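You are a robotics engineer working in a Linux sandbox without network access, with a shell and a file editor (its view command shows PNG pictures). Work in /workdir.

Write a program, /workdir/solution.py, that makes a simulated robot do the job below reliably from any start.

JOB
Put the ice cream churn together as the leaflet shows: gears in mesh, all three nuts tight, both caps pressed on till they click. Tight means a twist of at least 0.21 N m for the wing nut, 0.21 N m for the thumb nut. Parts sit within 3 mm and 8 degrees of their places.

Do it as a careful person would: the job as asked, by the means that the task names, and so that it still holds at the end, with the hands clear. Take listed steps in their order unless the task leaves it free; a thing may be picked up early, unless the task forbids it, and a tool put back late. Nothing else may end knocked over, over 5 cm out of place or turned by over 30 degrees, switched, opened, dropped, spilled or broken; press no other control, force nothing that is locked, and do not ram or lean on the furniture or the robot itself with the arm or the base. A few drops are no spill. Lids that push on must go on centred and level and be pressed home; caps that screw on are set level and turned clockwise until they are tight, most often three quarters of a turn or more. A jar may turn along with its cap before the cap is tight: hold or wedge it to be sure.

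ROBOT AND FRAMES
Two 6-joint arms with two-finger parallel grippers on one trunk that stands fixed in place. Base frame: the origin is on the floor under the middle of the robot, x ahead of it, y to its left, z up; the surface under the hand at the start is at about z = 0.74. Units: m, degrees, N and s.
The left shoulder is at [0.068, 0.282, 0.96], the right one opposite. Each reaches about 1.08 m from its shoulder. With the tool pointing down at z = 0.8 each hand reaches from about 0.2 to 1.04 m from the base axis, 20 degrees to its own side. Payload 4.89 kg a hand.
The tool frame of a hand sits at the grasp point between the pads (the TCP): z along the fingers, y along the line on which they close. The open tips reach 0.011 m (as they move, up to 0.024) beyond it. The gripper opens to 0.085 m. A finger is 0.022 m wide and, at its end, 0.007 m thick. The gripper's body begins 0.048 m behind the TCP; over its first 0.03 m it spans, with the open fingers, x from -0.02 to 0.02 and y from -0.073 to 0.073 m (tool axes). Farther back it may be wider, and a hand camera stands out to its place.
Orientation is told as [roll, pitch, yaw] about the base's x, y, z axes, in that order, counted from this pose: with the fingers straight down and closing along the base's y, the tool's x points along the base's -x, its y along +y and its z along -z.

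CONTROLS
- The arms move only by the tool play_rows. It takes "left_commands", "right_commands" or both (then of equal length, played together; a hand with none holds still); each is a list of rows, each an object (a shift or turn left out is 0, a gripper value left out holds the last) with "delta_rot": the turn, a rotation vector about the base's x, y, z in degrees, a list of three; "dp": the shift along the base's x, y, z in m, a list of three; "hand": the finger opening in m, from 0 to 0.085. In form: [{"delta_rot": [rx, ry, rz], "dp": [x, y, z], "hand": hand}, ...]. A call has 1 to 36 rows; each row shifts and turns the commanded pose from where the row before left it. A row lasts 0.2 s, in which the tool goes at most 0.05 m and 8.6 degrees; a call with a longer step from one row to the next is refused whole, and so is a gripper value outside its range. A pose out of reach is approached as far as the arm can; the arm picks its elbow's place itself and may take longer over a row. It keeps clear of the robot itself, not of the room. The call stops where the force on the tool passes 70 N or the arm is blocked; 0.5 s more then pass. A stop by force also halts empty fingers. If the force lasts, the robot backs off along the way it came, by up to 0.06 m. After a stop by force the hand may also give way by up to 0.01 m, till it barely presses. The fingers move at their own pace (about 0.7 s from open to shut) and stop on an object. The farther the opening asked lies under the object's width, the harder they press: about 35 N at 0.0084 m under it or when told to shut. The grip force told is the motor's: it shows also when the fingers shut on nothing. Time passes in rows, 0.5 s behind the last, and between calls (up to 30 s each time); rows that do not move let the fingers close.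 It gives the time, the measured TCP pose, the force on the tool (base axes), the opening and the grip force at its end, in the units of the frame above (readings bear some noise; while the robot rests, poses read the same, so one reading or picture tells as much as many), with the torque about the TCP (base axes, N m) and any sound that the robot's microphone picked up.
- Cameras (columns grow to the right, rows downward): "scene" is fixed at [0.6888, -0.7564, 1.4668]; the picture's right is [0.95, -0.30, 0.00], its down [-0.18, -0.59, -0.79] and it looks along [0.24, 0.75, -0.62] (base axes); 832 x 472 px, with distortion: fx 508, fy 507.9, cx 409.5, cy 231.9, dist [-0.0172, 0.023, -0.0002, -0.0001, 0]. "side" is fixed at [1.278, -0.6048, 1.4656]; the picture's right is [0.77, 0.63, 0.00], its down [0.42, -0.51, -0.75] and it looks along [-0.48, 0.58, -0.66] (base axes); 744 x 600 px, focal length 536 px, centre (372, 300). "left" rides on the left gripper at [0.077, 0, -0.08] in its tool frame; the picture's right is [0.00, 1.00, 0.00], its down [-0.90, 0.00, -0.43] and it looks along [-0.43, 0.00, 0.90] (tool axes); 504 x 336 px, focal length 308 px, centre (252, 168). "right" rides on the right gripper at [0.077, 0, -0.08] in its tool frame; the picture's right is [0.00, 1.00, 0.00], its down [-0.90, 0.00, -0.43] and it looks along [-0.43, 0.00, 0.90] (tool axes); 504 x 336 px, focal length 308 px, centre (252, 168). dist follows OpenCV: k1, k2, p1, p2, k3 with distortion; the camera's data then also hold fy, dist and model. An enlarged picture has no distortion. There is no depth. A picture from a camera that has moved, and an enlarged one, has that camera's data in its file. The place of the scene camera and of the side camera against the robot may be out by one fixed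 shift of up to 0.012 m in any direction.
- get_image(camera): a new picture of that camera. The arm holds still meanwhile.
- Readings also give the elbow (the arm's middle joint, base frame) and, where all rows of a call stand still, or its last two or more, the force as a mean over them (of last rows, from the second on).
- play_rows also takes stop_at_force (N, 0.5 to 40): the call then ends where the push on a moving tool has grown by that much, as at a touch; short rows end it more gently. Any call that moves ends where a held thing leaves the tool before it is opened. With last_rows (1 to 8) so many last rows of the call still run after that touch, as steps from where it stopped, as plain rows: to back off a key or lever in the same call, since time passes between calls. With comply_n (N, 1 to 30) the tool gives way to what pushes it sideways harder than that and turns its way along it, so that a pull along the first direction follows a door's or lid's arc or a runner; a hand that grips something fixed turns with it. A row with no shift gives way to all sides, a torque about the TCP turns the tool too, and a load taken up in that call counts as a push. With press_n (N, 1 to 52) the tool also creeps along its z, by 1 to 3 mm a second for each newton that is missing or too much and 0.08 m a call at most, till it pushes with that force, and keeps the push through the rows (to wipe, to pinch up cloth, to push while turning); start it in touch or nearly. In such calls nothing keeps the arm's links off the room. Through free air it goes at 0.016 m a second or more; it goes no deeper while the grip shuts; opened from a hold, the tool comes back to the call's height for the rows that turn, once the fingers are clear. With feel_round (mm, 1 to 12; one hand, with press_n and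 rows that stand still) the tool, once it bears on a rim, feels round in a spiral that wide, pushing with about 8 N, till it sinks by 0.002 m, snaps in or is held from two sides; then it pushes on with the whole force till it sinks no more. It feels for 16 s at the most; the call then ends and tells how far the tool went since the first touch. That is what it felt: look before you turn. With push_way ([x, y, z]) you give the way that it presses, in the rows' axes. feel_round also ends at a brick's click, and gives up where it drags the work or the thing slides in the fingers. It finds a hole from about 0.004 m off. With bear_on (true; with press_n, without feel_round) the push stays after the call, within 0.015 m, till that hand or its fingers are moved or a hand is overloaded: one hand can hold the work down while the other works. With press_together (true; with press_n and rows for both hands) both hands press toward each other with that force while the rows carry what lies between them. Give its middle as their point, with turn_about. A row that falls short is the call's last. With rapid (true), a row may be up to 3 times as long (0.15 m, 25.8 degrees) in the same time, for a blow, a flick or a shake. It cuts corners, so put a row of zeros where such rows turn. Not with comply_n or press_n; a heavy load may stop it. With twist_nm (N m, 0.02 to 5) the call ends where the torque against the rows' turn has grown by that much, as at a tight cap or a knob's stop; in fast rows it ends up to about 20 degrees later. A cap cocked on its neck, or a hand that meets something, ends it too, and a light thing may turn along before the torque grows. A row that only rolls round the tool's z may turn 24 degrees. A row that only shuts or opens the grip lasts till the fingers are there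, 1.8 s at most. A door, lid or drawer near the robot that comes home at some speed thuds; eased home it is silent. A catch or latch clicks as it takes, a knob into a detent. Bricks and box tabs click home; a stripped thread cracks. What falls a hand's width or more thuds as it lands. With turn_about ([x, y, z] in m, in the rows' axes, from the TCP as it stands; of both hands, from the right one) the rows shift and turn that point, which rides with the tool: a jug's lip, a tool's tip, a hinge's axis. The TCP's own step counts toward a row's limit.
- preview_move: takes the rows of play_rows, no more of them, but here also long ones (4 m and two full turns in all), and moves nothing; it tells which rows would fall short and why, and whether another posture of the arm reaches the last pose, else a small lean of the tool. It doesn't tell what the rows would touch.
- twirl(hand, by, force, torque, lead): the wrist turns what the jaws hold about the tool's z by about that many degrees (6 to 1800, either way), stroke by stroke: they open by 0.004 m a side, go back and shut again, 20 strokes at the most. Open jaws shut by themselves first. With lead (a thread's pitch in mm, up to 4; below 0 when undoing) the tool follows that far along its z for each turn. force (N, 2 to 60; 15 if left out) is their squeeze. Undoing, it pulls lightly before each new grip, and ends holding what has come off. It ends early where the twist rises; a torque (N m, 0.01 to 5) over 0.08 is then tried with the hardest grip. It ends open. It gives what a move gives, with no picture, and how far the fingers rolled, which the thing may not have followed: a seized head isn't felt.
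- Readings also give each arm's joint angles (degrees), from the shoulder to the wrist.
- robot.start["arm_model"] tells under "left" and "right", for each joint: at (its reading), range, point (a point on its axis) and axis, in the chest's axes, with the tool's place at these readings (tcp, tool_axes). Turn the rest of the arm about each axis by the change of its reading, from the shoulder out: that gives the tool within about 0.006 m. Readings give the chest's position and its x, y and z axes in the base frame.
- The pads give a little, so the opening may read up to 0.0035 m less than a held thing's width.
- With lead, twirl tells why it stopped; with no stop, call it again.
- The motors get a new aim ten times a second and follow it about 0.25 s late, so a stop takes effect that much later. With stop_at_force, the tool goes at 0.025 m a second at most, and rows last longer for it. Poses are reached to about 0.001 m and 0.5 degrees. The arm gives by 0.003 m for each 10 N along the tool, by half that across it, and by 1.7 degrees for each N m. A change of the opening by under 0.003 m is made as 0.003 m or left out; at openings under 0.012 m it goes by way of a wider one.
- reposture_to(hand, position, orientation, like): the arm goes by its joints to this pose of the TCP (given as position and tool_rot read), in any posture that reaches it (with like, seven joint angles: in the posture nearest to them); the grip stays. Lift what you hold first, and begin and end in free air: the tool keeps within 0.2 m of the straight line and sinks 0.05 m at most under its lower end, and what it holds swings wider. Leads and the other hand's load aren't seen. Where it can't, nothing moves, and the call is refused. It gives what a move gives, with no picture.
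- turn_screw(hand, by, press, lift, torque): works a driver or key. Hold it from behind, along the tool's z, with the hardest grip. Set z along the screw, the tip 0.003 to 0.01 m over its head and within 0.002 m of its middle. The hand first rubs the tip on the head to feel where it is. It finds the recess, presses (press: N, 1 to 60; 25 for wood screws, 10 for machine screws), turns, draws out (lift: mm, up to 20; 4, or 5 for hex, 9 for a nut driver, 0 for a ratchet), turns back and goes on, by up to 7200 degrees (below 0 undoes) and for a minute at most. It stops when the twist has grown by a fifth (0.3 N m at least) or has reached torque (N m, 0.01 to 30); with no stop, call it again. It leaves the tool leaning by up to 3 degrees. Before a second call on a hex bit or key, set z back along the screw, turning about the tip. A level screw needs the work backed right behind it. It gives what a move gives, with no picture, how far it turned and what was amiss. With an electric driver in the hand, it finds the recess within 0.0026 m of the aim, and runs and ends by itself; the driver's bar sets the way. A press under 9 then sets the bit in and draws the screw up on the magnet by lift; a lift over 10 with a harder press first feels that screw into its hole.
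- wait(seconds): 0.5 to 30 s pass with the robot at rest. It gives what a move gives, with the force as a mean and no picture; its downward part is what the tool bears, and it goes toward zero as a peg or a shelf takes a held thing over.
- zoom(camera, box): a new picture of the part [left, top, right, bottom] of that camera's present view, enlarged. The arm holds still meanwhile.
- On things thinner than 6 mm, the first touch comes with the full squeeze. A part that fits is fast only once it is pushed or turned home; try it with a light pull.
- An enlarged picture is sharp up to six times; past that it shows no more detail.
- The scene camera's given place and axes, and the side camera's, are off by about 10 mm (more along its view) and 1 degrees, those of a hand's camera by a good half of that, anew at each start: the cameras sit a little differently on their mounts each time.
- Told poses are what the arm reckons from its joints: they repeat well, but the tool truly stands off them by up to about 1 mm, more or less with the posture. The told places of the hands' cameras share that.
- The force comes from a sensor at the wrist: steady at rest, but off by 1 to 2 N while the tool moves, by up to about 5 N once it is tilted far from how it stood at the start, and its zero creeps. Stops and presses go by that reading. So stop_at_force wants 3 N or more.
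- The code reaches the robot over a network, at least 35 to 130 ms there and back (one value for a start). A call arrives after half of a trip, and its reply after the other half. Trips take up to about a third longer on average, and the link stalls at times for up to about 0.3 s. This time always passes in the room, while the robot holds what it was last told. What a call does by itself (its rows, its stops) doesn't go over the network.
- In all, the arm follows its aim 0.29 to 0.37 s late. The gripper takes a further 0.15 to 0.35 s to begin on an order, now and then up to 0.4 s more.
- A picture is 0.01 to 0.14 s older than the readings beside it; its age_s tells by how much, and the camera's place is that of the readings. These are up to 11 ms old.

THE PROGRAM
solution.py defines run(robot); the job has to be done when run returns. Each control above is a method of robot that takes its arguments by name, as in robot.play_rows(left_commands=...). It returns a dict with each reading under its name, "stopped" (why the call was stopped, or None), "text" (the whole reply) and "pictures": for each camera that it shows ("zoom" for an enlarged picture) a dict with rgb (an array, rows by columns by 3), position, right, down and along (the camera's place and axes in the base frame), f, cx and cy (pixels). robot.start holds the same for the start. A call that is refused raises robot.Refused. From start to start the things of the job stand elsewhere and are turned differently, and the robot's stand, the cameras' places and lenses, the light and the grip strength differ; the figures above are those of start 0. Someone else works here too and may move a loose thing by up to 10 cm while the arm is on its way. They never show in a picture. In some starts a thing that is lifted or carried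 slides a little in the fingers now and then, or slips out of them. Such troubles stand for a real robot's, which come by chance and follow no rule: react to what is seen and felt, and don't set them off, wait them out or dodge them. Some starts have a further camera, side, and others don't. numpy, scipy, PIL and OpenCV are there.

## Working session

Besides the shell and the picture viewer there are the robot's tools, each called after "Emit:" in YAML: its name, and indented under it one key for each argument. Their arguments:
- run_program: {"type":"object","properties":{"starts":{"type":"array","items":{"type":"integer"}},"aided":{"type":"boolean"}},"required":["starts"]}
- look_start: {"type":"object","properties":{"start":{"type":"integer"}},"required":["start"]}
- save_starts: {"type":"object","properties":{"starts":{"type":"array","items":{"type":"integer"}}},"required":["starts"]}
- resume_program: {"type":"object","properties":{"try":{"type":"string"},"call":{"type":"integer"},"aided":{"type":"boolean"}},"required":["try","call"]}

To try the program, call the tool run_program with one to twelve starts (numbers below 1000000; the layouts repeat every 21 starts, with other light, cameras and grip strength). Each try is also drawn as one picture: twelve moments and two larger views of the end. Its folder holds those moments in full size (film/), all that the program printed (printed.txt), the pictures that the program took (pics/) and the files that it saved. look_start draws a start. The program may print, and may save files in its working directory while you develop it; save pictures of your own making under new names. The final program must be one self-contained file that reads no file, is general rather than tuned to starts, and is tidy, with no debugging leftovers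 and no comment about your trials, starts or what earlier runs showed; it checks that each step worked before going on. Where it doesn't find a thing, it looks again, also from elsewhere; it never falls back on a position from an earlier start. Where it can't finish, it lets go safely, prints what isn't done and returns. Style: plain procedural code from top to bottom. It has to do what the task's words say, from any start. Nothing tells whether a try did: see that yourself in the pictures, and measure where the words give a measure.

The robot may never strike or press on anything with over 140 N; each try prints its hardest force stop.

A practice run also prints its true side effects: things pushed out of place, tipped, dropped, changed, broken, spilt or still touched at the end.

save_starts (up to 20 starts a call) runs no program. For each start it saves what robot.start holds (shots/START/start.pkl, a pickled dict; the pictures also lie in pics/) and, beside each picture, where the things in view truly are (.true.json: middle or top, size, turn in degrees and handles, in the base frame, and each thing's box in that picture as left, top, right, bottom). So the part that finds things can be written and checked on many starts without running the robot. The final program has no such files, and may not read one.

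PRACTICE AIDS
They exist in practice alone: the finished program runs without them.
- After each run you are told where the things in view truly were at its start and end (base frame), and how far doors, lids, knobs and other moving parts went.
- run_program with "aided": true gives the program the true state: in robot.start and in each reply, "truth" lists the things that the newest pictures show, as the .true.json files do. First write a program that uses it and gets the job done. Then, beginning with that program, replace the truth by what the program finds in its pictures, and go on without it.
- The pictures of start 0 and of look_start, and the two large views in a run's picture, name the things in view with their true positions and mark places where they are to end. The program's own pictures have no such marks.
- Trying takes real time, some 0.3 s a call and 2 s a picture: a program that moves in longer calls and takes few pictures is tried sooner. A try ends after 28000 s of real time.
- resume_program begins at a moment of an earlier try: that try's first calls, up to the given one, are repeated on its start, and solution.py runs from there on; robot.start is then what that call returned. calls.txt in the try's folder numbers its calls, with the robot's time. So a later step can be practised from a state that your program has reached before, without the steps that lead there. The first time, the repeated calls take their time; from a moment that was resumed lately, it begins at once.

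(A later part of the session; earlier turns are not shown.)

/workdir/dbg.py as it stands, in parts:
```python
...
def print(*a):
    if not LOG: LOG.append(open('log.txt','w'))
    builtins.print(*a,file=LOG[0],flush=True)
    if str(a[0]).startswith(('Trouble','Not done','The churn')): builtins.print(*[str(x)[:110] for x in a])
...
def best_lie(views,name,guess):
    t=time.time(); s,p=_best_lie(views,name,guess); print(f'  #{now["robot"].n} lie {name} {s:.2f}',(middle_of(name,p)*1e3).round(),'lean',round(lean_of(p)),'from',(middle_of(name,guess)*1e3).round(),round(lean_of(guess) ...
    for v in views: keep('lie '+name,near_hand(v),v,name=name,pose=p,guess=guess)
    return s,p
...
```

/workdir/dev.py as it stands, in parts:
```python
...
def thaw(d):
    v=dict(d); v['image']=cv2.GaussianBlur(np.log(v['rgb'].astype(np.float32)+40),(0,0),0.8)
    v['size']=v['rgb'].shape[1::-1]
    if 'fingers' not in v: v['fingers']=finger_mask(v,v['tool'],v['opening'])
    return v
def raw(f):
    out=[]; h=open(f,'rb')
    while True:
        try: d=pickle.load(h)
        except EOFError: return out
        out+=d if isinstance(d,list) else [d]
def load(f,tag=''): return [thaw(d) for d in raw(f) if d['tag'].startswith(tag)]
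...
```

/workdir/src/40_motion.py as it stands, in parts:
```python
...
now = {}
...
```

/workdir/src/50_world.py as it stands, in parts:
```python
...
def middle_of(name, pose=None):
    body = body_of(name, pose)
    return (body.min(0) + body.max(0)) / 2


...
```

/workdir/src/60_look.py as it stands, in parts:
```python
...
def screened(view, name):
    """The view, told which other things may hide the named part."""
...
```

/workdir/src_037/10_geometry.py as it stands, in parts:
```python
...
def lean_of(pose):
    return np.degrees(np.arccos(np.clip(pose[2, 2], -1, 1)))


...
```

```bash
cd /workdir; cat > t25.py <<'E'
from dev import *
import re
for run in sys.argv[1:]:
    run='runs/'+run; R=[d for d in raw(run+'/views.pkl') if d['tag'].startswith('lie ')]
    old={int(m[1]):m[2] for m in re.finditer(r'#(\d+) lie (.*) from',open(run+'/log.txt').read())}
    n,st=pickle.load(open(glob.glob(run+'/state_*.pkl')[0],'rb')); now.update(st)
    for i in range(0,min(len(R),75),3):
        V=[thaw(d) for d in R[i:i+3]]; name=V[0]['name']; now['parts']=dict(V[0]['parts']); now['parts'][name]=V[0]['guess']; now['held']={}; now['lost']={name}
        for v in V: screened(v,name)
        s,p=best_lie(V,name,V[0]['guess']); print(run[5:],V[0]['call'],round(s,2),(middle_of(name,p)*1e3).round(),round(lean_of(p)),'| was',old.get(V[0]['call']),flush=True)
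E
python3 t25.py 037_start1 037_start14 > a.txt 2>&1 & python3 t25.py 035_start15; wait; cat a.txt
```

```text
035_start15 317 0.2 [949. 443. 810.] 92 | was can 0.17 [926. 442. 810.] lean 91
035_start15 323 0.55 [1087. -192.  789.] 89 | was can 0.44 [1080. -244.  780.] lean 94
035_start15 329 0.51 [1082. -241.  788.] 90 | was can 0.34 [1076. -244.  782.] lean 93
035_start15 335 0.51 [1073. -354.  786.] 91 | was can 0.36 [1071. -354.  786.] lean 91
035_start15 341 0.77 [918. 561. 748.] 90 | was dasher 0.71 [918. 561. 748.] lean 90
035_start15 347 0.68 [777. 348. 743.] 90 | was slat 1 0.68 [777. 348. 743.] lean 90
035_start15 353 0.72 [772. 287. 743.] 90 | was slat 2 0.72 [772. 287. 743.] lean 90
035_start15 359 0.96 [ 839. -468.  748.] 180 | was large gear 0.96 [ 839. -468.  748.] lean 180
035_start15 365 0.71 [ 872. -346.  761.] 106 | was small gear 0.71 [ 872. -346.  761.] lean 106
035_start15 371 0.61 [ 828. -255.  755.] 96 | was crank 0.61 [ 828. -255.  755.] lean 96
035_start15 377 0.84 [ 810. -400.  751.] 90 | was grip 0.84 [ 810. -400.  751.] lean 90
035_start15 383 0.62 [ 783. -203.  753.] 94 | was thumb nut 0.62 [ 783. -203.  753.] lean 94
035_start15 389 0.72 [ 667. -199.  748.] 91 | was shaft cap 0.72 [ 667. -199.  748.] lean 91
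035_start15 395 0.71 [ 718. -251.  746.] 179 | was grip cap 0.71 [ 718. -251.  746.] lean 179
035_start15 401 0.68 [739. 468. 749.] 0 | was wing nut 1 0.68 [739. 468. 749.] lean 0
035_start15 407 0.27 [800. 271. 748.] 89 | was wing nut 2 0.25 [808. 278. 750.] lean 179
035_start15 413 0.16 [838. 412. 772.] 120 | was wing nut 2 0.07 [849. 404. 773.] lean 179
035_start15 419 0.32 [896. 536. 749.] 123 | was wing nut 2 0.25 [896. 536. 749.] lean 123
035_start15 425 0.15 [939. 499. 749.] 0 | was wing nut 2 0.21 [951. 506. 749.] lean 102
035_start15 450 0.71 [ 760. -330.  753.] 95 | was thumb nut 0.71 [ 760. -330.  753.] lean 95
035_start15 473 0.76 [ 764. -329.  746.] 0 | was thumb nut 0.76 [ 764. -329.  746.] lean 0
035_start15 522 0.77 [ 646. -224.  746.] 0 | was shaft cap 0.77 [ 646. -224.  746.] lean 0
035_start15 547 0.73 [ 728. -272.  746.] 179 | was grip cap 0.45 [ 728. -272.  747.] lean 7
035_start15 583 0.73 [ 728. -272.  746.] 179 | was grip cap 0.73 [ 728. -272.  746.] lean 179
035_start15 607 0.87 [ 703. -269.  748.] 90 | was grip cap 0.87 [ 703. -269.  748.] lean 90
037_start1 252 0.49 [892. 427. 792.] 0 | was slat 2 0.50 [897. 427. 755.] lean 91
037_start1 258 0.0 [934. 452. 743.] 89 | was slat 2 0.56 [934. 452. 743.] lean 89
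037_start1 264 0.0 [882. 397. 742.] 90 | was slat 2 0.45 [883. 416. 750.] lean 92
037_start1 270 0.0 [954. 411. 743.] 90 | was slat 2 0.28 [943. 420. 743.] lean 90
037_start1 315 0.51 [970. 412. 752.] 0 | was stand 0.51 [970. 412. 752.] lean 0
037_start1 321 0.64 [968. 411. 752.] 0 | was stand 0.64 [968. 411. 752.] lean 0
037_start1 370 0.42 [1001.  387.  792.] 7 | was slat 2 0.42 [1001.  387.  792.] lean 7
037_start1 376 0.0 [931. 407. 740.] 93 | was slat 2 0.33 [931. 388. 747.] lean 82
037_start1 382 0.0 [933. 430. 743.] 89 | was slat 2 0.30 [933. 430. 743.] lean 89
037_start1 388 0.0 [962. 384. 743.] 90 | was slat 2 0.12 [951. 429. 768.] lean 56
037_start1 427 0.52 [924. 489. 751.] 0 | was stand 0.52 [924. 489. 751.] lean 0
037_start1 433 0.24 [968. 530. 752.] 0 | was stand 0.24 [968. 530. 752.] lean 0
037_start1 439 0.43 [926. 485. 752.] 0 | was stand 0.43 [926. 485. 752.] lean 0
037_start1 445 0.63 [926. 484. 752.] 0 | was stand 0.63 [926. 484. 752.] lean 0
037_start1 451 0.43 [965. 485. 792.] 0 | was slat 2 0.75 [963. 464. 755.] lean 83
037_start1 496 0.52 [898. 454. 751.] 0 | was stand 0.52 [898. 454. 751.] lean 0
037_start1 502 0.26 [958. 465. 752.] 0 | was stand 0.26 [958. 465. 752.] lean 0
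037_start1 508 0.54 [899. 454. 751.] 0 | was stand 0.54 [899. 454. 751.] lean 0
037_start1 514 0.57 [949. 456. 752.] 0 | was stand 0.57 [949. 456. 752.] lean 0
037_start1 520 0.04 [861. 410. 747.] 90 | was slat 2 0.04 [861. 410. 747.] lean 90
037_start1 526 0.16 [886. 515. 747.] 90 | was slat 2 0.16 [886. 515. 747.] lean 90
037_start1 532 0.23 [572. 229. 745.] 91 | was slat 2 0.23 [572. 229. 745.] lean 91
037_start1 538 0.26 [574. 343. 746.] 90 | was slat 2 0.26 [574. 343. 746.] lean 90
037_start1 577 0.47 [991. 445. 791.] 7 | was slat 2 0.74 [972. 444. 754.] lean 94
037_start1 622 0.43 [1001.  458.  792.] 9 | was slat 2 0.43 [1001.  458.  792.] lean 9
037_start14 76 0.2 [1114. -506.  760.] 35 | was large gear 0.20 [1114. -506.  760.] lean 35
037_start14 82 0.11 [853. 438. 749.] 180 | was large gear 0.11 [853. 438. 749.] lean 180
037_start14 88 0.14 [1067. -226.  750.] 0 | was large gear 0.14 [1067. -226.  750.] lean 0
037_start14 94 0.1 [ 929. -275.  749.] 0 | was large gear 0.10 [ 929. -275.  749.] lean 0
037_start14 548 0.85 [ 859. -175.  769.] 0 | was crank 0.85 [ 859. -175.  769.] lean 0
037_start14 554 0.81 [1062.  -88.  750.] 0 | was large gear 0.81 [1062.  -88.  750.] lean 0
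037_start14 624 0.81 [1063.  -87.  750.] 0 | was large gear 0.81 [1063.  -87.  750.] lean 0
```

```bash
cd /workdir; rm -rf src_038; cp -r src src_038
```

```text
(no output)
```

Emit:
run_program:
  starts: [1,18,2,4,5,6,8,10,14]
  aided: true

```text
start 1: the program ran to its end; ended at 1586 s after 883 calls; force stops 0; side effects: none; picture: runs/038_start1/film.png
truly, at the start (base frame, m): churn tub middle [0.906, 0.04, 0.826], turned -91.0 degrees; cream can middle [0.926, 0.258, 0.799], turned -82.0 degrees; dasher middle [0.953, 0.405, 0.84], turned -88.0 degrees; scraper slat middle [0.893, 0.428, 0.793], turned -88.0 degrees; scraper slat middle [0.894, 0.378, 0.793], turned -88.0 degrees; can lid middle [0.733, 0.234, 0.752], turned -91.0 degrees; gear frame middle [0.7, 0.003, 0.761], turned -107.0 degrees; large gear middle [0.957, -0.162, 0.749], turned -94.0 degrees; small gear middle [0.945, -0.282, 0.768], turned -71.0 degrees; crank arm middle [0.875, -0.222, 0.768], turned -103.0 degrees; crank grip middle [0.897, -0.38, 0.758], turned -64.0 degrees; wing nut middle [0.83, 0.323, 0.75], turned -96.0 degrees; wing nut middle [0.835, 0.375, 0.75], turned -98.0 degrees; shaft cap middle [0.705, -0.194, 0.747], turned -129.0 degrees; thumb nut middle [0.843, -0.134, 0.748], turned -87.0 degrees; grip cap middle [0.704, -0.275, 0.747], turned -123.0 degrees
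truly, at the end (base frame, m): churn tub middle [0.72, 0.008, 0.826], turned -91.0 degrees; cream can middle [0.72, 0.008, 0.811], turned -113.0 degrees; dasher middle [0.721, 0.008, 0.842], turned -91.0 degrees; scraper slat middle [0.721, 0.041, 0.815], turned 89.0 degrees; scraper slat middle [0.72, -0.023, 0.815], turned 89.0 degrees; can lid middle [0.72, 0.008, 0.877], turned -107.0 degrees; gear frame middle [0.72, 0.009, 0.911], turned -90.0 degrees; large gear middle [0.721, 0.009, 0.909], turned -89.0 degrees; small gear middle [0.72, -0.042, 0.929], turned -82.0 degrees; crank arm middle [0.689, -0.048, 0.964], turned -169.0 degrees; crank grip middle [0.655, -0.055, 0.963], turned -38.0 degrees; wing nut middle [0.721, 0.118, 0.909], turned 148.0 degrees; wing nut middle [0.719, -0.102, 0.909], turned -65.0 degrees; shaft cap middle [0.721, 0.008, 0.925], turned -159.0 degrees; thumb nut middle [0.719, -0.042, 0.954], turned -94.0 degrees; grip cap middle [0.653, -0.055, 0.988], turned -113.0 degrees
The churn is put together.

start 18: the program ran to its end; ended at 1546 s after 902 calls; force stops 0; side effects: none; picture: runs/038_start18/film.png
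truly, at the start (base frame, m): churn tub middle [0.926, 0.033, 0.826], turned -85.0 degrees; cream can middle [0.955, 0.248, 0.799], turned -98.0 degrees; dasher middle [0.944, 0.413, 0.84], turned -104.0 degrees; scraper slat middle [0.891, 0.452, 0.793], turned -104.0 degrees; scraper slat middle [0.879, 0.403, 0.793], turned -104.0 degrees; can lid middle [0.757, 0.247, 0.752], turned -87.0 degrees; gear frame middle [0.72, -0.064, 0.761], turned -98.0 degrees; large gear middle [0.953, -0.168, 0.749], turned -99.0 degrees; small gear middle [0.941, -0.281, 0.768], turned -79.0 degrees; crank arm middle [0.862, -0.245, 0.768], turned -85.0 degrees; crank grip middle [0.841, -0.378, 0.758], turned -56.0 degrees; wing nut middle [0.707, 0.349, 0.75], turned -67.0 degrees; wing nut middle [0.783, 0.446, 0.75], turned -112.0 degrees; shaft cap middle [0.747, -0.269, 0.747], turned -76.0 degrees; thumb nut middle [0.861, -0.152, 0.748], turned -84.0 degrees; grip cap middle [0.842, -0.328, 0.747], turned -71.0 degrees
truly, at the end (base frame, m): churn tub middle [0.721, 0.01, 0.826], turned -90.0 degrees; cream can middle [0.721, 0.01, 0.811], turned -142.0 degrees; dasher middle [0.721, 0.01, 0.842], turned -91.0 degrees; scraper slat middle [0.722, 0.042, 0.815], turned 89.0 degrees; scraper slat middle [0.72, -0.022, 0.815], turned 89.0 degrees; can lid middle [0.721, 0.01, 0.877], turned -103.0 degrees; gear frame middle [0.721, 0.011, 0.911], turned -90.0 degrees; large gear middle [0.721, 0.011, 0.909], turned -89.0 degrees; small gear middle [0.72, -0.04, 0.929], turned -83.0 degrees; crank arm middle [0.69, -0.046, 0.964], turned -169.0 degrees; crank grip middle [0.655, -0.052, 0.963], turned -31.0 degrees; wing nut middle [0.721, 0.12, 0.909], turned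 -28.0 degrees; wing nut middle [0.721, -0.1, 0.909], turned 136.0 degrees; shaft cap middle [0.721, 0.01, 0.925], turned -78.0 degrees; thumb nut middle [0.72, -0.04, 0.954], turned 125.0 degrees; grip cap middle [0.654, -0.053, 0.988], turned -46.0 degrees
The churn is put together.

start 2: the program ran to its end; ended at 1639 s after 916 calls; force stops 0; side effects: none; picture: runs/038_start2/film.png
truly, at the start (base frame, m): churn tub middle [0.874, 0.031, 0.826], turned -91.0 degrees; cream can middle [0.952, 0.239, 0.799], turned -72.0 degrees; dasher middle [0.966, 0.418, 0.84], turned -98.0 degrees; scraper slat middle [0.91, 0.451, 0.793], turned -98.0 degrees; scraper slat middle [0.903, 0.401, 0.793], turned -98.0 degrees; can lid middle [0.747, 0.234, 0.752], turned -77.0 degrees; gear frame middle [0.712, -0.028, 0.761], turned -81.0 degrees; large gear middle [0.952, -0.215, 0.749], turned -124.0 degrees; small gear middle [0.958, -0.318, 0.768], turned -73.0 degrees; crank arm middle [0.858, -0.238, 0.768], turned -64.0 degrees; crank grip middle [0.872, -0.333, 0.758], turned -87.0 degrees; wing nut middle [0.767, 0.375, 0.75], turned -105.0 degrees; wing nut middle [0.697, 0.411, 0.75], turned -70.0 degrees; shaft cap middle [0.786, -0.24, 0.747], turned -57.0 degrees; thumb nut middle [0.833, -0.136, 0.748], turned -75.0 degrees; grip cap middle [0.781, -0.314, 0.747], turned -70.0 degrees
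truly, at the end (base frame, m): churn tub middle [0.722, 0.013, 0.826], turned -89.0 degrees; cream can middle [0.722, 0.013, 0.811], turned -117.0 degrees; dasher middle [0.722, 0.013, 0.842], turned -87.0 degrees; scraper slat middle [0.72, 0.045, 0.815], turned 92.0 degrees; scraper slat middle [0.724, -0.018, 0.815], turned 93.0 degrees; can lid middle [0.722, 0.013, 0.877], turned -106.0 degrees; gear frame middle [0.721, 0.014, 0.911], turned -89.0 degrees; large gear middle [0.722, 0.014, 0.909], turned -88.0 degrees; small gear middle [0.722, -0.037, 0.929], turned 7.0 degrees; crank arm middle [0.691, -0.043, 0.964], turned -170.0 degrees; crank grip middle [0.656, -0.049, 0.963], turned -63.0 degrees; wing nut middle [0.724, -0.097, 0.909], turned 135.0 degrees; wing nut middle [0.719, 0.123, 0.909], turned -28.0 degrees; shaft cap middle [0.722, 0.013, 0.925], turned -56.0 degrees; thumb nut middle [0.721, -0.037, 0.954], turned -84.0 degrees; grip cap middle [0.656, -0.049, 0.988], turned -45.0 degrees
Trouble: the small gear is not where it was
The churn is put together.

start 4: the program ran to its end; ended at 1882 s after 1029 calls; force stops 0; side effects: none; picture: runs/038_start4/film.png
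truly, at the start (base frame, m): churn tub middle [0.925, 0.037, 0.826], turned -92.0 degrees; cream can middle [0.987, 0.249, 0.799], turned -72.0 degrees; dasher middle [0.945, 0.423, 0.84], turned -101.0 degrees; scraper slat middle [0.891, 0.46, 0.793], turned -101.0 degrees; scraper slat middle [0.881, 0.411, 0.793], turned -101.0 degrees; can lid middle [0.753, 0.248, 0.752], turned -93.0 degrees; gear frame middle [0.711, 0.018, 0.761], turned -77.0 degrees; large gear middle [0.924, -0.14, 0.749], turned -91.0 degrees; small gear middle [0.917, -0.275, 0.768], turned -109.0 degrees; crank arm middle [0.853, -0.185, 0.768], turned -84.0 degrees; crank grip middle [0.827, -0.263, 0.758], turned -119.0 degrees; wing nut middle [0.836, 0.246, 0.75], turned -60.0 degrees; wing nut middle [0.782, 0.365, 0.75], turned -117.0 degrees; shaft cap middle [0.742, -0.24, 0.747], turned -72.0 degrees; thumb nut middle [0.748, -0.195, 0.748], turned -86.0 degrees; grip cap middle [0.683, -0.188, 0.747], turned -63.0 degrees
truly, at the end (base frame, m): churn tub middle [0.72, 0.008, 0.826], turned -90.0 degrees; cream can middle [0.72, 0.009, 0.811], turned -163.0 degrees; dasher middle [0.72, 0.009, 0.842], turned -89.0 degrees; scraper slat middle [0.719, 0.041, 0.815], turned 89.0 degrees; scraper slat middle [0.721, -0.023, 0.815], turned 91.0 degrees; can lid middle [0.721, 0.009, 0.876], turned -112.0 degrees; gear frame middle [0.72, 0.008, 0.911], turned -90.0 degrees; large gear middle [0.721, 0.009, 0.909], turned -91.0 degrees; small gear middle [0.72, -0.043, 0.929], turned -82.0 degrees; crank arm middle [0.689, -0.049, 0.964], turned -168.0 degrees; crank grip middle [0.655, -0.057, 0.963], turned -92.0 degrees; wing nut middle [0.721, -0.102, 0.909], turned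 -47.0 degrees; wing nut middle [0.72, 0.118, 0.909], turned 149.0 degrees; shaft cap middle [0.72, 0.009, 0.925], turned -119.0 degrees; thumb nut middle [0.719, -0.043, 0.954], turned -67.0 degrees; grip cap middle [0.654, -0.056, 0.988], turned -66.0 degrees
Trouble: the left hand was stopped on its way: stopped in row 3 (left hand): the held thing left the tool; the commande
Trouble: the wing nut 1 has slipped out of the fingers
Trouble: the right hand was stopped on its way: stopped in row 5 (right hand): the held thing left the tool; the comman
Trouble: the large gear has slipped out of the fingers
Trouble: the grip is not where it was
The churn is put together.

start 5: the program ran to its end; ended at 1571 s after 779 calls; force stops 0; side effects: none; picture: runs/038_start5/film.png
truly, at the start (base frame, m): churn tub middle [0.872, -0.005, 0.826], turned -91.0 degrees; cream can middle [0.946, 0.226, 0.799], turned -74.0 degrees; dasher middle [0.945, 0.372, 0.84], turned -110.0 degrees; scraper slat middle [0.897, 0.416, 0.793], turned -110.0 degrees; scraper slat middle [0.88, 0.369, 0.793], turned -110.0 degrees; can lid middle [0.814, 0.243, 0.752], turned -90.0 degrees; gear frame middle [0.705, 0.098, 0.761], turned -90.0 degrees; large gear middle [0.947, -0.184, 0.749], turned -95.0 degrees; small gear middle [0.937, -0.264, 0.768], turned -79.0 degrees; crank arm middle [0.853, -0.211, 0.768], turned -105.0 degrees; crank grip middle [0.93, -0.346, 0.758], turned -78.0 degrees; wing nut middle [0.735, 0.277, 0.75], turned -95.0 degrees; wing nut middle [0.694, 0.342, 0.75], turned -69.0 degrees; shaft cap middle [0.872, -0.286, 0.747], turned -114.0 degrees; thumb nut middle [0.675, -0.068, 0.748], turned -103.0 degrees; grip cap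 middle [0.733, -0.294, 0.747], turned -91.0 degrees
truly, at the end (base frame, m): churn tub middle [0.721, 0.01, 0.826], turned -89.0 degrees; cream can middle [0.722, 0.01, 0.811], turned -103.0 degrees; dasher middle [0.721, 0.01, 0.842], turned -89.0 degrees; scraper slat middle [0.824, 0.271, 0.795], turned 124.0 degrees; scraper slat middle [0.722, -0.022, 0.815], turned 90.0 degrees; can lid middle [0.814, 0.243, 0.752], turned -90.0 degrees; gear frame middle [0.659, -0.325, 0.761], turned 90.0 degrees; large gear middle [0.947, -0.184, 0.749], turned -95.0 degrees; small gear middle [0.937, -0.264, 0.768], turned -79.0 degrees; crank arm middle [0.853, -0.211, 0.768], turned -105.0 degrees; crank grip middle [0.93, -0.346, 0.758], turned -78.0 degrees; wing nut middle [0.735, 0.277, 0.75], turned -95.0 degrees; wing nut middle [0.694, 0.342, 0.75], turned -69.0 degrees; shaft cap middle [0.872, -0.286, 0.747], turned -114.0 degrees; thumb nut middle [0.759, -0.2, 0.748], turned -118.0 degrees; grip cap middle [0.733, -0.294, 0.747], turned -91.0 degrees
Trouble: the frame has slipped out of the fingers
Trouble: the right hand was stopped on its way: stopped in row 1 (right hand): the held thing left the tool; the comman
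Trouble: the left hand was stopped on its way: stopped in row 3 (left hand): the held thing left the tool; the commande
Trouble: the can has slipped out of the fingers
Trouble: the left hand was stopped on its way: stopped in row 21 (left hand): the held thing left the tool; the command
Trouble: the slat 2 has slipped out of the fingers
Trouble: the slat 2 can't be found
Trouble: the slat 2 can't be found
Trouble: the slat 2 can't be found
Trouble: there is no room to take the slat 2
Trouble: the slat 2 can't be found
Trouble: the slat 2 can't be found
Trouble: the slat 2 can't be found
Not done: slat 2, lid, frame, wing nut 1, wing nut 2, large gear, small gear, shaft cap, crank, thumb nut, gri

start 6: the program ran to its end; ended at 1899 s after 1146 calls; force stops 0; side effects: none; picture: runs/038_start6/film.png
truly, at the start (base frame, m): churn tub middle [0.896, 0.006, 0.826], turned -85.0 degrees; cream can middle [0.946, 0.26, 0.799], turned -83.0 degrees; dasher middle [0.963, 0.422, 0.84], turned -102.0 degrees; scraper slat middle [0.91, 0.459, 0.793], turned -102.0 degrees; scraper slat middle [0.899, 0.41, 0.793], turned -102.0 degrees; can lid middle [0.698, 0.231, 0.752], turned -119.0 degrees; gear frame middle [0.693, -0.004, 0.761], turned -82.0 degrees; large gear middle [0.957, -0.178, 0.749], turned -93.0 degrees; small gear middle [0.922, -0.268, 0.768], turned -94.0 degrees; crank arm middle [0.852, -0.188, 0.768], turned -91.0 degrees; crank grip middle [0.893, -0.349, 0.758], turned -87.0 degrees; wing nut middle [0.817, 0.32, 0.75], turned -121.0 degrees; wing nut middle [0.737, 0.426, 0.75], turned -97.0 degrees; shaft cap middle [0.682, -0.196, 0.747], turned -126.0 degrees; thumb nut middle [0.799, -0.212, 0.748], turned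 -83.0 degrees; grip cap middle [0.729, -0.209, 0.747], turned -75.0 degrees
truly, at the end (base frame, m): churn tub middle [0.721, 0.011, 0.826], turned -90.0 degrees; cream can middle [0.721, 0.012, 0.811], turned -99.0 degrees; dasher middle [0.721, 0.012, 0.842], turned -87.0 degrees; scraper slat middle [0.719, 0.044, 0.815], turned 93.0 degrees; scraper slat middle [0.722, -0.02, 0.815], turned 93.0 degrees; can lid middle [0.721, 0.012, 0.877], turned -134.0 degrees; gear frame middle [0.721, 0.012, 0.911], turned -90.0 degrees; large gear middle [0.721, 0.012, 0.909], turned -89.0 degrees; small gear middle [0.721, -0.039, 0.929], turned -82.0 degrees; crank arm middle [0.69, -0.045, 0.964], turned -168.0 degrees; crank grip middle [0.656, -0.052, 0.963], turned -61.0 degrees; wing nut middle [0.721, -0.099, 0.909], turned 137.0 degrees; wing nut middle [0.721, 0.121, 0.909], turned 149.0 degrees; shaft cap middle [0.721, 0.012, 0.925], turned -141.0 degrees; thumb nut middle [0.72, -0.039, 0.954], turned 146.0 degrees; grip cap middle [0.655, -0.052, 0.988], turned -49.0 degrees
Trouble: the frame is not where it was
Trouble: the right hand was stopped on its way: stopped in row 28 (right hand): the held thing left the tool; the comma
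Trouble: the frame has slipped out of the fingers
The churn is put together.

start 8: the program ran to its end; ended at 1278 s after 780 calls; force stops 1, the hardest at 70 N; side effects: none; picture: runs/038_start8/film.png
truly, at the start (base frame, m): churn tub middle [0.915, 0.022, 0.826], turned -81.0 degrees; cream can middle [0.925, 0.237, 0.799], turned -99.0 degrees; dasher middle [0.932, 0.392, 0.84], turned -81.0 degrees; scraper slat middle [0.868, 0.408, 0.793], turned -81.0 degrees; scraper slat middle [0.876, 0.358, 0.793], turned -81.0 degrees; can lid middle [0.767, 0.25, 0.752], turned -89.0 degrees; gear frame middle [0.694, -0.034, 0.761], turned -86.0 degrees; large gear middle [0.947, -0.196, 0.749], turned -87.0 degrees; small gear middle [0.971, -0.277, 0.768], turned -64.0 degrees; crank arm middle [0.852, -0.23, 0.768], turned -108.0 degrees; crank grip middle [0.962, -0.372, 0.758], turned -109.0 degrees; wing nut middle [0.758, 0.363, 0.75], turned -110.0 degrees; wing nut middle [0.716, 0.356, 0.75], turned -110.0 degrees; shaft cap middle [0.725, -0.201, 0.747], turned -93.0 degrees; thumb nut middle [0.767, -0.178, 0.748], turned -82.0 degrees; grip cap middle [0.829, -0.31, 0.747], turned -122.0 degrees
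truly, at the end (base frame, m): churn tub middle [0.727, 0.018, 0.826], turned -85.0 degrees; cream can middle [0.726, 0.018, 0.811], turned -102.0 degrees; dasher middle [0.731, 0.025, 0.843], turned -32.0 degrees; scraper slat middle [0.702, 0.04, 0.816], turned -32.0 degrees; scraper slat middle [0.757, 0.005, 0.816], turned -32.0 degrees; can lid middle [0.706, -0.118, 0.752], turned -80.0 degrees; gear frame middle [0.662, -0.376, 0.761], turned 90.0 degrees; large gear middle [0.947, -0.196, 0.749], turned -87.0 degrees; small gear middle [0.971, -0.277, 0.768], turned -64.0 degrees; crank arm middle [0.852, -0.23, 0.768], turned -108.0 degrees; crank grip middle [0.962, -0.372, 0.758], turned -109.0 degrees; wing nut middle [0.758, 0.363, 0.75], turned -110.0 degrees; wing nut middle [0.716, 0.356, 0.75], turned -110.0 degrees; shaft cap middle [0.725, -0.201, 0.747], turned -93.0 degrees; thumb nut middle [0.767, -0.178, 0.748], turned -82.0 degrees; grip cap middle [0.829, -0.31, 0.747], turned -122.0 degrees
Trouble: the lid does not sit in its place
Trouble: the left hand was stopped on its way: stopped in row 11 (left hand): the force on the tool passed its limit at
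Trouble: the lid can't be seen in its place
Trouble: the lid does not go in
Trouble: the dasher is not where it was
Trouble: the dasher is not where it was
Trouble: the dasher is not where it was
Trouble: the dasher is not where it was
Not done: lid, frame, wing nut 1, wing nut 2, large gear, small gear, shaft cap, crank, thumb nut, grip, grip

start 10: the program ran to its end; ended at 1781 s after 964 calls; force stops 0; side effects: none; picture: runs/038_start10/film.png
truly, at the start (base frame, m): churn tub middle [0.922, 0.008, 0.826], turned -86.0 degrees; cream can middle [0.935, 0.239, 0.799], turned -96.0 degrees; dasher middle [0.943, 0.372, 0.84], turned -97.0 degrees; scraper slat middle [0.887, 0.404, 0.793], turned -97.0 degrees; scraper slat middle [0.881, 0.354, 0.793], turned -97.0 degrees; can lid middle [0.764, 0.225, 0.752], turned -105.0 degrees; gear frame middle [0.713, -0.069, 0.761], turned -102.0 degrees; large gear middle [0.94, -0.179, 0.749], turned -83.0 degrees; small gear middle [0.958, -0.274, 0.768], turned -102.0 degrees; crank arm middle [0.844, -0.187, 0.768], turned -94.0 degrees; crank grip middle [0.898, -0.291, 0.758], turned -87.0 degrees; wing nut middle [0.755, 0.373, 0.75], turned -115.0 degrees; wing nut middle [0.705, 0.338, 0.75], turned -98.0 degrees; shaft cap middle [0.724, -0.241, 0.747], turned -108.0 degrees; thumb nut middle [0.79, -0.17, 0.748], turned -90.0 degrees; grip cap middle [0.835, -0.37, 0.747], turned -106.0 degrees
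truly, at the end (base frame, m): churn tub middle [0.72, 0.008, 0.826], turned -90.0 degrees; cream can middle [0.718, 0.008, 0.811], turned -112.0 degrees; dasher middle [0.718, 0.008, 0.842], turned -83.0 degrees; scraper slat middle [0.714, 0.039, 0.815], turned 96.0 degrees; scraper slat middle [0.722, -0.024, 0.815], turned 96.0 degrees; can lid middle [0.718, 0.007, 0.876], turned -129.0 degrees; gear frame middle [0.719, 0.008, 0.911], turned -90.0 degrees; large gear middle [0.718, 0.008, 0.909], turned -86.0 degrees; small gear middle [0.719, -0.043, 0.929], turned -82.0 degrees; crank arm middle [0.688, -0.049, 0.964], turned -169.0 degrees; crank grip middle [0.653, -0.055, 0.963], turned -61.0 degrees; wing nut middle [0.719, -0.102, 0.909], turned 134.0 degrees; wing nut middle [0.72, 0.118, 0.909], turned 148.0 degrees; shaft cap middle [0.718, 0.008, 0.925], turned -100.0 degrees; thumb nut middle [0.718, -0.043, 0.954], turned -97.0 degrees; grip cap middle [0.652, -0.056, 0.988], turned -95.0 degrees
Trouble: the frame is not where it was
The churn is put together.

start 14: the program ran to its end; ended at 1785 s after 972 calls; force stops 0; side effects: none; picture: runs/038_start14/film.png
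truly, at the start (base frame, m): churn tub middle [0.878, 0.024, 0.826], turned -86.0 degrees; cream can middle [0.919, 0.227, 0.799], turned -85.0 degrees; dasher middle [0.954, 0.421, 0.84], turned -77.0 degrees; scraper slat middle [0.89, 0.432, 0.793], turned -77.0 degrees; scraper slat middle [0.901, 0.383, 0.793], turned -77.0 degrees; can lid middle [0.724, 0.238, 0.752], turned -75.0 degrees; gear frame middle [0.722, -0.067, 0.761], turned -89.0 degrees; large gear middle [1.063, -0.088, 0.749], turned -69.0 degrees; small gear middle [0.932, -0.262, 0.768], turned -73.0 degrees; crank arm middle [0.85, -0.236, 0.768], turned -79.0 degrees; crank grip middle [0.942, -0.335, 0.758], turned -73.0 degrees; wing nut middle [0.815, 0.321, 0.75], turned -87.0 degrees; wing nut middle [0.821, 0.427, 0.75], turned -91.0 degrees; shaft cap middle [0.748, -0.238, 0.747], turned -125.0 degrees; thumb nut middle [0.805, -0.146, 0.748], turned -113.0 degrees; grip cap middle [0.827, -0.33, 0.747], turned -85.0 degrees
truly, at the end (base frame, m): churn tub middle [0.719, 0.009, 0.826], turned -90.0 degrees; cream can middle [0.718, 0.009, 0.811], turned -115.0 degrees; dasher middle [0.719, 0.009, 0.842], turned -92.0 degrees; scraper slat middle [0.72, 0.041, 0.815], turned -92.0 degrees; scraper slat middle [0.718, -0.023, 0.815], turned -92.0 degrees; can lid middle [0.719, 0.009, 0.876], turned -91.0 degrees; gear frame middle [0.719, 0.01, 0.911], turned -89.0 degrees; large gear middle [0.719, 0.009, 0.909], turned -89.0 degrees; small gear middle [0.719, -0.041, 0.929], turned 9.0 degrees; crank arm middle [0.688, -0.047, 0.964], turned -168.0 degrees; crank grip middle [0.654, -0.055, 0.963], turned -47.0 degrees; wing nut middle [0.719, 0.119, 0.909], turned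 -32.0 degrees; wing nut middle [0.719, -0.101, 0.909], turned 132.0 degrees; shaft cap middle [0.719, 0.009, 0.925], turned -127.0 degrees; thumb nut middle [0.718, -0.041, 0.954], turned -117.0 degrees; grip cap middle [0.653, -0.055, 0.988], turned -58.0 degrees
Trouble: the lid does not sit in its place
The churn is put together.
```

```bash
cd /workdir; sort -k2 -n mon.txt | tail -1; grep -v "   truth" runs/038_start8/log.txt | sed -n '/fitted can/,$p' | cut -c1-215 | grep -v "^  spot" | head -100
```

```text
17:47:49 2877
  fitted can [ 0.8 -0.7 12.5] yaw 60.0 lean [0. 0.]
   TRUTH fitted can off [ 0.3 -0.4 -0.3] tilt 0 yaw -129.0 est [720.6   8.5 752.3] yaw -30.2 lean [0. 0.]
CHECK can call 151 t 303.8 real 789
  #157 settle3 can 0.87 [720.4   8.4 752.2] yaw -30.2 lean [0. 0.] moved [-0.2 -0.  -0.1] 0.0
  #161 settle2 dasher 0.87 [931.5 392.2 755.5] yaw -81.0 lean [0. 0.] moved [0.9 0.3 0.2] 0.0
  #163 settle1 dasher 0.92 [931.4 392.5 755.5] yaw -81.0 lean [0. 0.] moved [-0.1  0.3  0. ] 0.0
  #167 slide dasher 0.92 [-0.19  0.07  0.43] [0.08 0.02 0.01] op 0.0101
   TRUTH take dasher off [ 0.9 -0.7 -1.2] tilt 0 yaw -81.0 est [931.1 392.7 755.5] yaw -81.0 lean [-0.  0.]
  #168 took dasher left tilt 0 roll 13 op 0.0101 N 44.8
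  #170 slide dasher 0.82 [ 0.12 -0.06  0.45] [ 0.03 -0.37  0.06] op 0.0101
   TRUTH regard dasher off [ 0.8 -0.  -1.3] tilt 0 yaw -90.0 est [720.    8.2 884.6] yaw -90.2 lean [0.1 0.2]
  #172 play_ {'stop_at_force': 4} l 342.8 [0.7207, 0.0075, 0.8935] [0.1, 0.3, -15.2] F [-0.4, 0.3, 0.7] T [-0.02, -0.1, -0.02] op 0.0101 45.2 the force
  pecked dasher [ 0.1 -0.3  1.5] yaw 0.1 lean [-0.2  0.1] calls 2
  #180 settle3 dasher 0.84 [720.5   8.  757.1] yaw -90.3 lean [-0.  0.] moved [ 0.1 -0.4  1. ] -0.2
  fitted dasher [ 1.2 -0.6 17.4] yaw -0.1 lean [0. 0.]
   TRUTH fitted dasher off [ 0.5 -0.  -0.8] tilt 0 yaw -90.0 est [720.5   8.  757.1] yaw -90.3 lean [0. 0.]
CHECK dasher call 180 t 355.8 real 852
  #186 settle3 dasher 0.84 [720.5   7.9 757.2] yaw -90.4 lean [0. 0.] moved [-0.  -0.1  0. ] -0.0
  #190 settle2 slat 1 0.57 [876.2 358.9 748.1] yaw -81.6 lean [0. 0.] moved [-1.   0.6 -0.2] -0.5
  #192 settle1 slat 1 0.74 [876.3 358.9 748.1] yaw -81.6 lean [0. 0.] moved [0. 0. 0.] 0.0
  #199 slide slat 1 0.71 [ 0.06 -0.   -0.04] [-0.01  0.05  0.  ] op 0.0059
   TRUTH take slat 1 off [-0.3 -1.  -0.1] tilt 0 yaw -81.0 est [876.3 359.  748.1] yaw -81.7 lean [-0. -0.]
  #200 took slat 1 left tilt 0 roll 87 op 0.0059 N 43.7
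   TRUTH regard slat 1 off [-0.4 -0.6 -0.3] tilt 0 yaw -89.0 est [720.7 -23.4 841.3] yaw -90.0 lean [-0.1 -0.3]
  #205 play_ {'stop_at_force': 4} l 397.4 [0.72, -0.0192, 0.8712] [0.0, 0.0, -89.7] F [-0.2, 0.1, 0.8] T [0.04, -0.12, -0.02] op 0.0059 43.5 the force
  #207 play_ {'stop_at_force': 4} l 400.0 [0.7203, -0.0193, 0.8674] [0.0, 0.0, -89.7] F [-0.2, -0.8, 0.5] T [0.13, -0.07, -0.02] op 0.0059 43.1 the force
  pecked slat 1 [0.3 0.5 0.2] yaw 0.1 lean [0.1 0. ] calls 6
  #215 settle3 slat 1 0.75 [719.9 -25.2 770. ] yaw -90.0 lean [-0.3  0.1] moved [-0.4 -1.1  0.4] 0.2
  fitted slat 1 [34.3 -1.1 30.3] yaw 0.2 lean [0. 0.]
   TRUTH fitted slat 1 off [ 0.1  0.2 -0. ] tilt 0 yaw -90.0 est [719.9 -25.2 770. ] yaw -90.0 lean [0. 0.]
CHECK slat 1 call 215 t 413.0 real 921
  #221 settle3 dasher 0.84 [720.6   7.8 757.2] yaw -90.8 lean [0. 0.] moved [ 0.1 -0.1  0.1] -0.5
  #225 settle2 slat 2 0.62 [868.3 407.6 748.1] yaw -80.6 lean [0. 0.] moved [-1.2 -0.1 -0.2] 0.5
  #227 settle1 slat 2 0.68 [868.6 408.1 748.1] yaw -80.6 lean [0. 0.] moved [0.3 0.4 0. ] 0.0
  #234 slide slat 2 0.64 [0.04 0.01 0.03] [ 0.   -0.03  0.  ] op 0.0059
   TRUTH take slat 2 off [-0.4 -0.4 -0.1] tilt 0 yaw -80.0 est [868.4 408.4 748.1] yaw -80.4 lean [ 0. -0.]
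  #235 took slat 2 left tilt 0 roll 89 op 0.0059 N 43.5
   TRUTH regard slat 2 off [-0.2 -0.4 -0.6] tilt 0 yaw -91.0 est [720.1  39.4 841.6] yaw -90.6 lean [0.  0.1]
  #240 play_ {'stop_at_force': 4} l 456.8 [0.7212, 0.0352, 0.8683] [-0.2, 0.2, -91.1] F [-0.2, -0.3, 0.5] T [0.08, -0.1, -0.01] op 0.0059 43.4 the force
  pecked slat 2 [-0.3  0.6  0.6] yaw -0.3 lean [-0.  0.] calls 4
  #248 settle3 slat 2 0.75 [720.7  39.6 770.2] yaw -91.3 lean [-0.1 -0. ] moved [-0.3 -0.2  0.5] -0.2
  fitted slat 2 [-30.6  -0.6  30.5] yaw -1.1 lean [0. 0.]
   TRUTH fitted slat 2 off [ 0.3  0.4 -0.2] tilt 0 yaw -91.0 est [720.7  39.6 770.2] yaw -91.3 lean [0. 0.]
CHECK slat 2 call 248 t 469.2 real 985
  #254 settle3 dasher 0.79 [720.8   8.  757.1] yaw -90.8 lean [0. 0.] moved [ 0.2  0.2 -0.2] 0.0
  #258 settle2 lid 0.81 [767.1 250.7 740.2] yaw 0.0 lean [0. 0.] moved [-0.1  0.3 -0.1] 0.0
  #260 settle1 lid 0.84 [767.2 250.7 740.2] yaw 0.0 lean [0. 0.] moved [0.1 0.  0. ] 0.0
  #267 slide lid 0.75 [ 0.1   0.02 -0.12] [ 0.   -0.48 -0.  ] op 0.028
   TRUTH take lid off [ 0.  -0.1 -0.1] tilt 0 yaw -89.0 est [767.  251.1 740.2] yaw -0.0 lean [0. 0.]
  #268 took lid left tilt 0 roll -3 op 0.028 N 44.2
  #270 slide lid 0.79 [ 0.2  -0.1  -0.24] [ 0.01 -0.26  0.  ] op 0.028
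   TRUTH regard lid off [-0.  -0.  -0.7] tilt 0 yaw -105.0 est [720.9   8.1 932.8] yaw -15.8 lean [0.3 0.2]
  #274 play_ {'stop_at_force': 4} l 510.5 [0.7204, 0.0079, 0.9042] [-0.2, -0.1, -16.3] F [-0.4, -0.6, -0.9] T [0.11, -0.17, -0.03] op 0.028 45.4 the force
  #278 play_ {'stop_at_force': 4} l 514.8 [0.7204, 0.0077, 0.9045] [0.2, -0.2, -15.8] F [-0.2, -1.0, -0.1] T [0.13, -0.06, -0.01] op 0.028 45.3 the force
  #282 play_ {'stop_at_force': 4} l 519.2 [0.7213, 0.0075, 0.9044] [-0.1, 0.4, -15.8] F [-0.1, 0.4, 0.3] T [-0.01, 0.03, -0.05] op 0.028 44.7 the force
  #286 play_ {'stop_at_force': 4} l 523.5 [0.721, 0.0088, 0.9044] [0.3, -0.1, -15.8] F [-0.6, -0.4, -1.6] T [0.05, -0.1, -0.03] op 0.028 44.6 the force
  #288 play_ {'stop_at_force': 4} l 525.9 [0.7195, 0.0075, 0.9047] [0.2, -0.2, -15.8] F [0.4, -0.3, -0.7] T [0.01, -0.05, -0.01] op 0.028 44.7 the force
  #292 play_ {'stop_at_force': 4} l 530.2 [0.7212, 0.0073, 0.9046] [0.1, -0.2, -15.8] F [0.0, -0.4, -0.5] T [0.02, -0.04, -0.01] op 0.028 45.0 the force
  #296 play_ {'stop_at_force': 4} l 534.7 [0.7202, 0.0091, 0.9044] [0.3, -0.3, -15.8] F [-0.3, -0.8, 0.0] T [0.12, -0.18, -0.04] op 0.028 44.8 the force
  #299 play_ {'stop_at_force': 4} l 538.1 [0.7203, 0.0056, 0.9046] [0.2, -0.2, -15.8] F [-0.5, -0.3, -0.1] T [0.07, -0.11, -0.01] op 0.028 44.4 the force
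  #303 play_ {'stop_at_force': 4} l 542.5 [0.722, 0.0081, 0.9039] [0.3, -0.1, -15.8] F [-1.0, -0.2, -0.1] T [0.06, -0.09, 0.0] op 0.028 45.4 the force
  #307 play_ {'stop_at_force': 4} l 546.9 [0.7197, 0.008, 0.904] [0.4, 0.1, -15.6] F [-0.7, -0.3, -1.1] T [0.04, -0.14, -0.03] op 0.028 45.2 the force
  #309 play_ {'stop_at_force': 4} l 549.2 [0.7212, 0.0062, 0.9057] [0.2, 0.1, -15.6] F [-0.2, -0.2, -1.8] T [0.07, -0.06, -0.04] op 0.028 44.6 the force
  #311 play_ {'stop_at_force': 4} l 551.7 [0.7205, 0.0091, 0.9039] [0.3, 0.0, -15.6] F [-0.3, -1.3, 0.5] T [0.14, -0.14, -0.05] op 0.028 45.1 the force
  #315 play_ {'stop_at_force': 4} l 556.0 [0.7195, 0.0073, 0.9044] [0.1, -0.2, -15.9] F [-1.3, 0.2, 0.2] T [0.03, -0.14, -0.02] op 0.028 44.7 the force
  #319 play_ {'stop_at_force': 4} l 560.5 [0.7231, 0.0069, 0.9042] [0.2, 0.3, -15.9] F [-0.1, 0.3, 0.3] T [-0.07, -0.03, -0.02] op 0.028 44.6 the force
  #323 play_ {'stop_at_force': 4} l 564.9 [0.7194, 0.0092, 0.9038] [0.3, -0.1, -15.9] F [-0.5, -0.2, 0.2] T [0.02, -0.19, -0.03] op 0.028 45.1 the force
  #327 play_ {'stop_at_force': 4} l 569.4 [0.7204, 0.0064, 0.9041] [0.2, -0.1, -15.9] F [-0.9, -0.4, -1.6] T [0.09, -0.16, -0.02] op 0.028 44.9 the force
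  #329 play_ {'stop_at_force': 4} l 571.8 [0.7217, 0.0091, 0.904] [0.3, -0.1, -15.9] F [-1.3, -0.5, 0.6] T [0.18, -0.12, -0.01] op 0.028 45.0 the force
  #331 play_ {'stop_at_force': 4} l 574.2 [0.7192, 0.0078, 0.9036] [0.1, -0.1, -15.9] F [-0.3, 0.0, 0.0] T [-0.03, -0.12, 0.0] op 0.028 45.0 the force
  #335 play_ {'stop_at_force': 4} l 578.6 [0.7218, 0.0063, 0.904] [0.2, -0.1, -15.9] F [-0.6, 0.4, -0.3] T [-0.02, -0.23, -0.02] op 0.028 44.8 the force
  #337 play_ {'stop_at_force': 4} l 581.0 [0.7207, 0.0096, 0.9039] [0.3, -0.2, -15.9] F [-1.1, -0.1, 0.4] T [0.04, -0.19, 0.01] op 0.028 44.8 the force
  pecked lid [-0.3  1.9  4.2] yaw -0.1 lean [ 0.1 -0.2] calls 67
  #345 settle3 lid 0.85 [720.7   8.5 867.8] yaw -15.9 lean [2.5 1.1] moved [-0.   0.5  2.7] 0.0
Trouble: the lid does not sit in its place
  #377 settle3 lid 0.85 [720.6   8.6 867.9] yaw -15.8 lean [2.4 1. ] moved [-0.3  0.4  2.3] 0.0
  #381 settle2 lid 0.59 [720.8   7.8 867.7] yaw -15.8 lean [0. 0.] moved [ 0.2 -0.9 -0.2] 0.0
  #383 settle1 lid 0.65 [721.2   8.1 867.7] yaw -15.8 lean [0. 0.] moved [0.3 0.3 0. ] 0.0
  #390 slide lid 0.61 [-0.02  0.02  0.4 ] [-0.04  1.16  0.  ] op 0.028
   TRUTH take lid off [ 0.2 -0.4 -1.6] tilt 3 yaw -104.0 est [720.8   8.4 867.7] yaw -15.8 lean [-0.  0.]
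  #391 took lid left tilt 0 roll -6 op 0.028 N 44.1
  #392 NEWS play_rows ['stops so far: 1, the hardest at 70 N']
  #392 play_ {} l 671.1 [0.8452, 0.1707, 0.9174] [-1.7, 0.9, -5.4] F [-5.4, -1.9, 1.8] T [0.03, 0.19, 0.02] op 0.0277 44.7 the force on the tool passed its limit at 70 N (the readings are from after the stop); the
Trouble: the left hand was stopped on its way: stopped in row 11 (left hand): the force on the tool passed its limit at 70 N (the readings are from after the stop); the commanded pose is now the measured one
  #393 NEWS play_rows ['stops so far: 1, the hardest at 70 N']
  #394 NEWS play_rows ['stops so far: 1, the hardest at 70 N']
  #395 slide lid 0.74 [ 1.58  0.1  -0.63] [-0.09  1.84  0.  ] op 0.0277
  SLID lid [-1.8  0.1  1. ] yaw -0.0 lean [0.1 0.7]
   TRUTH regard lid off [-0.8  0.3  0. ] tilt 1 yaw -98.0 est [720.7   7.8 892.1] yaw -15.9 lean [0.  0.3]
  #396 NEWS play_rows ['stops so far: 1, the hardest at 70 N']
  #397 NEWS play_rows ['stops so far: 1, the hardest at 70 N']
  #398 NEWS play_rows ['stops so far: 1, the hardest at 70 N']
  #399 NEWS play_rows ['stops so far: 1, the hardest at 70 N']
  #400 NEWS play_rows ['stops so far: 1, the hardest at 70 N']
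  #401 NEWS play_rows ['heard: thud', 'stops so far: 1, the hardest at 70 N']
  #402 NEWS play_rows ['stops so far: 1, the hardest at 70 N']
  #403 NEWS play_rows ['stops so far: 1, the hardest at 70 N']
  #405 NEWS play_rows ['stops so far: 1, the hardest at 70 N']
  #407 NEWS play_rows ['stops so far: 1, the hardest at 70 N']
  #409 NEWS play_rows ['stops so far: 1, the hardest at 70 N']
```

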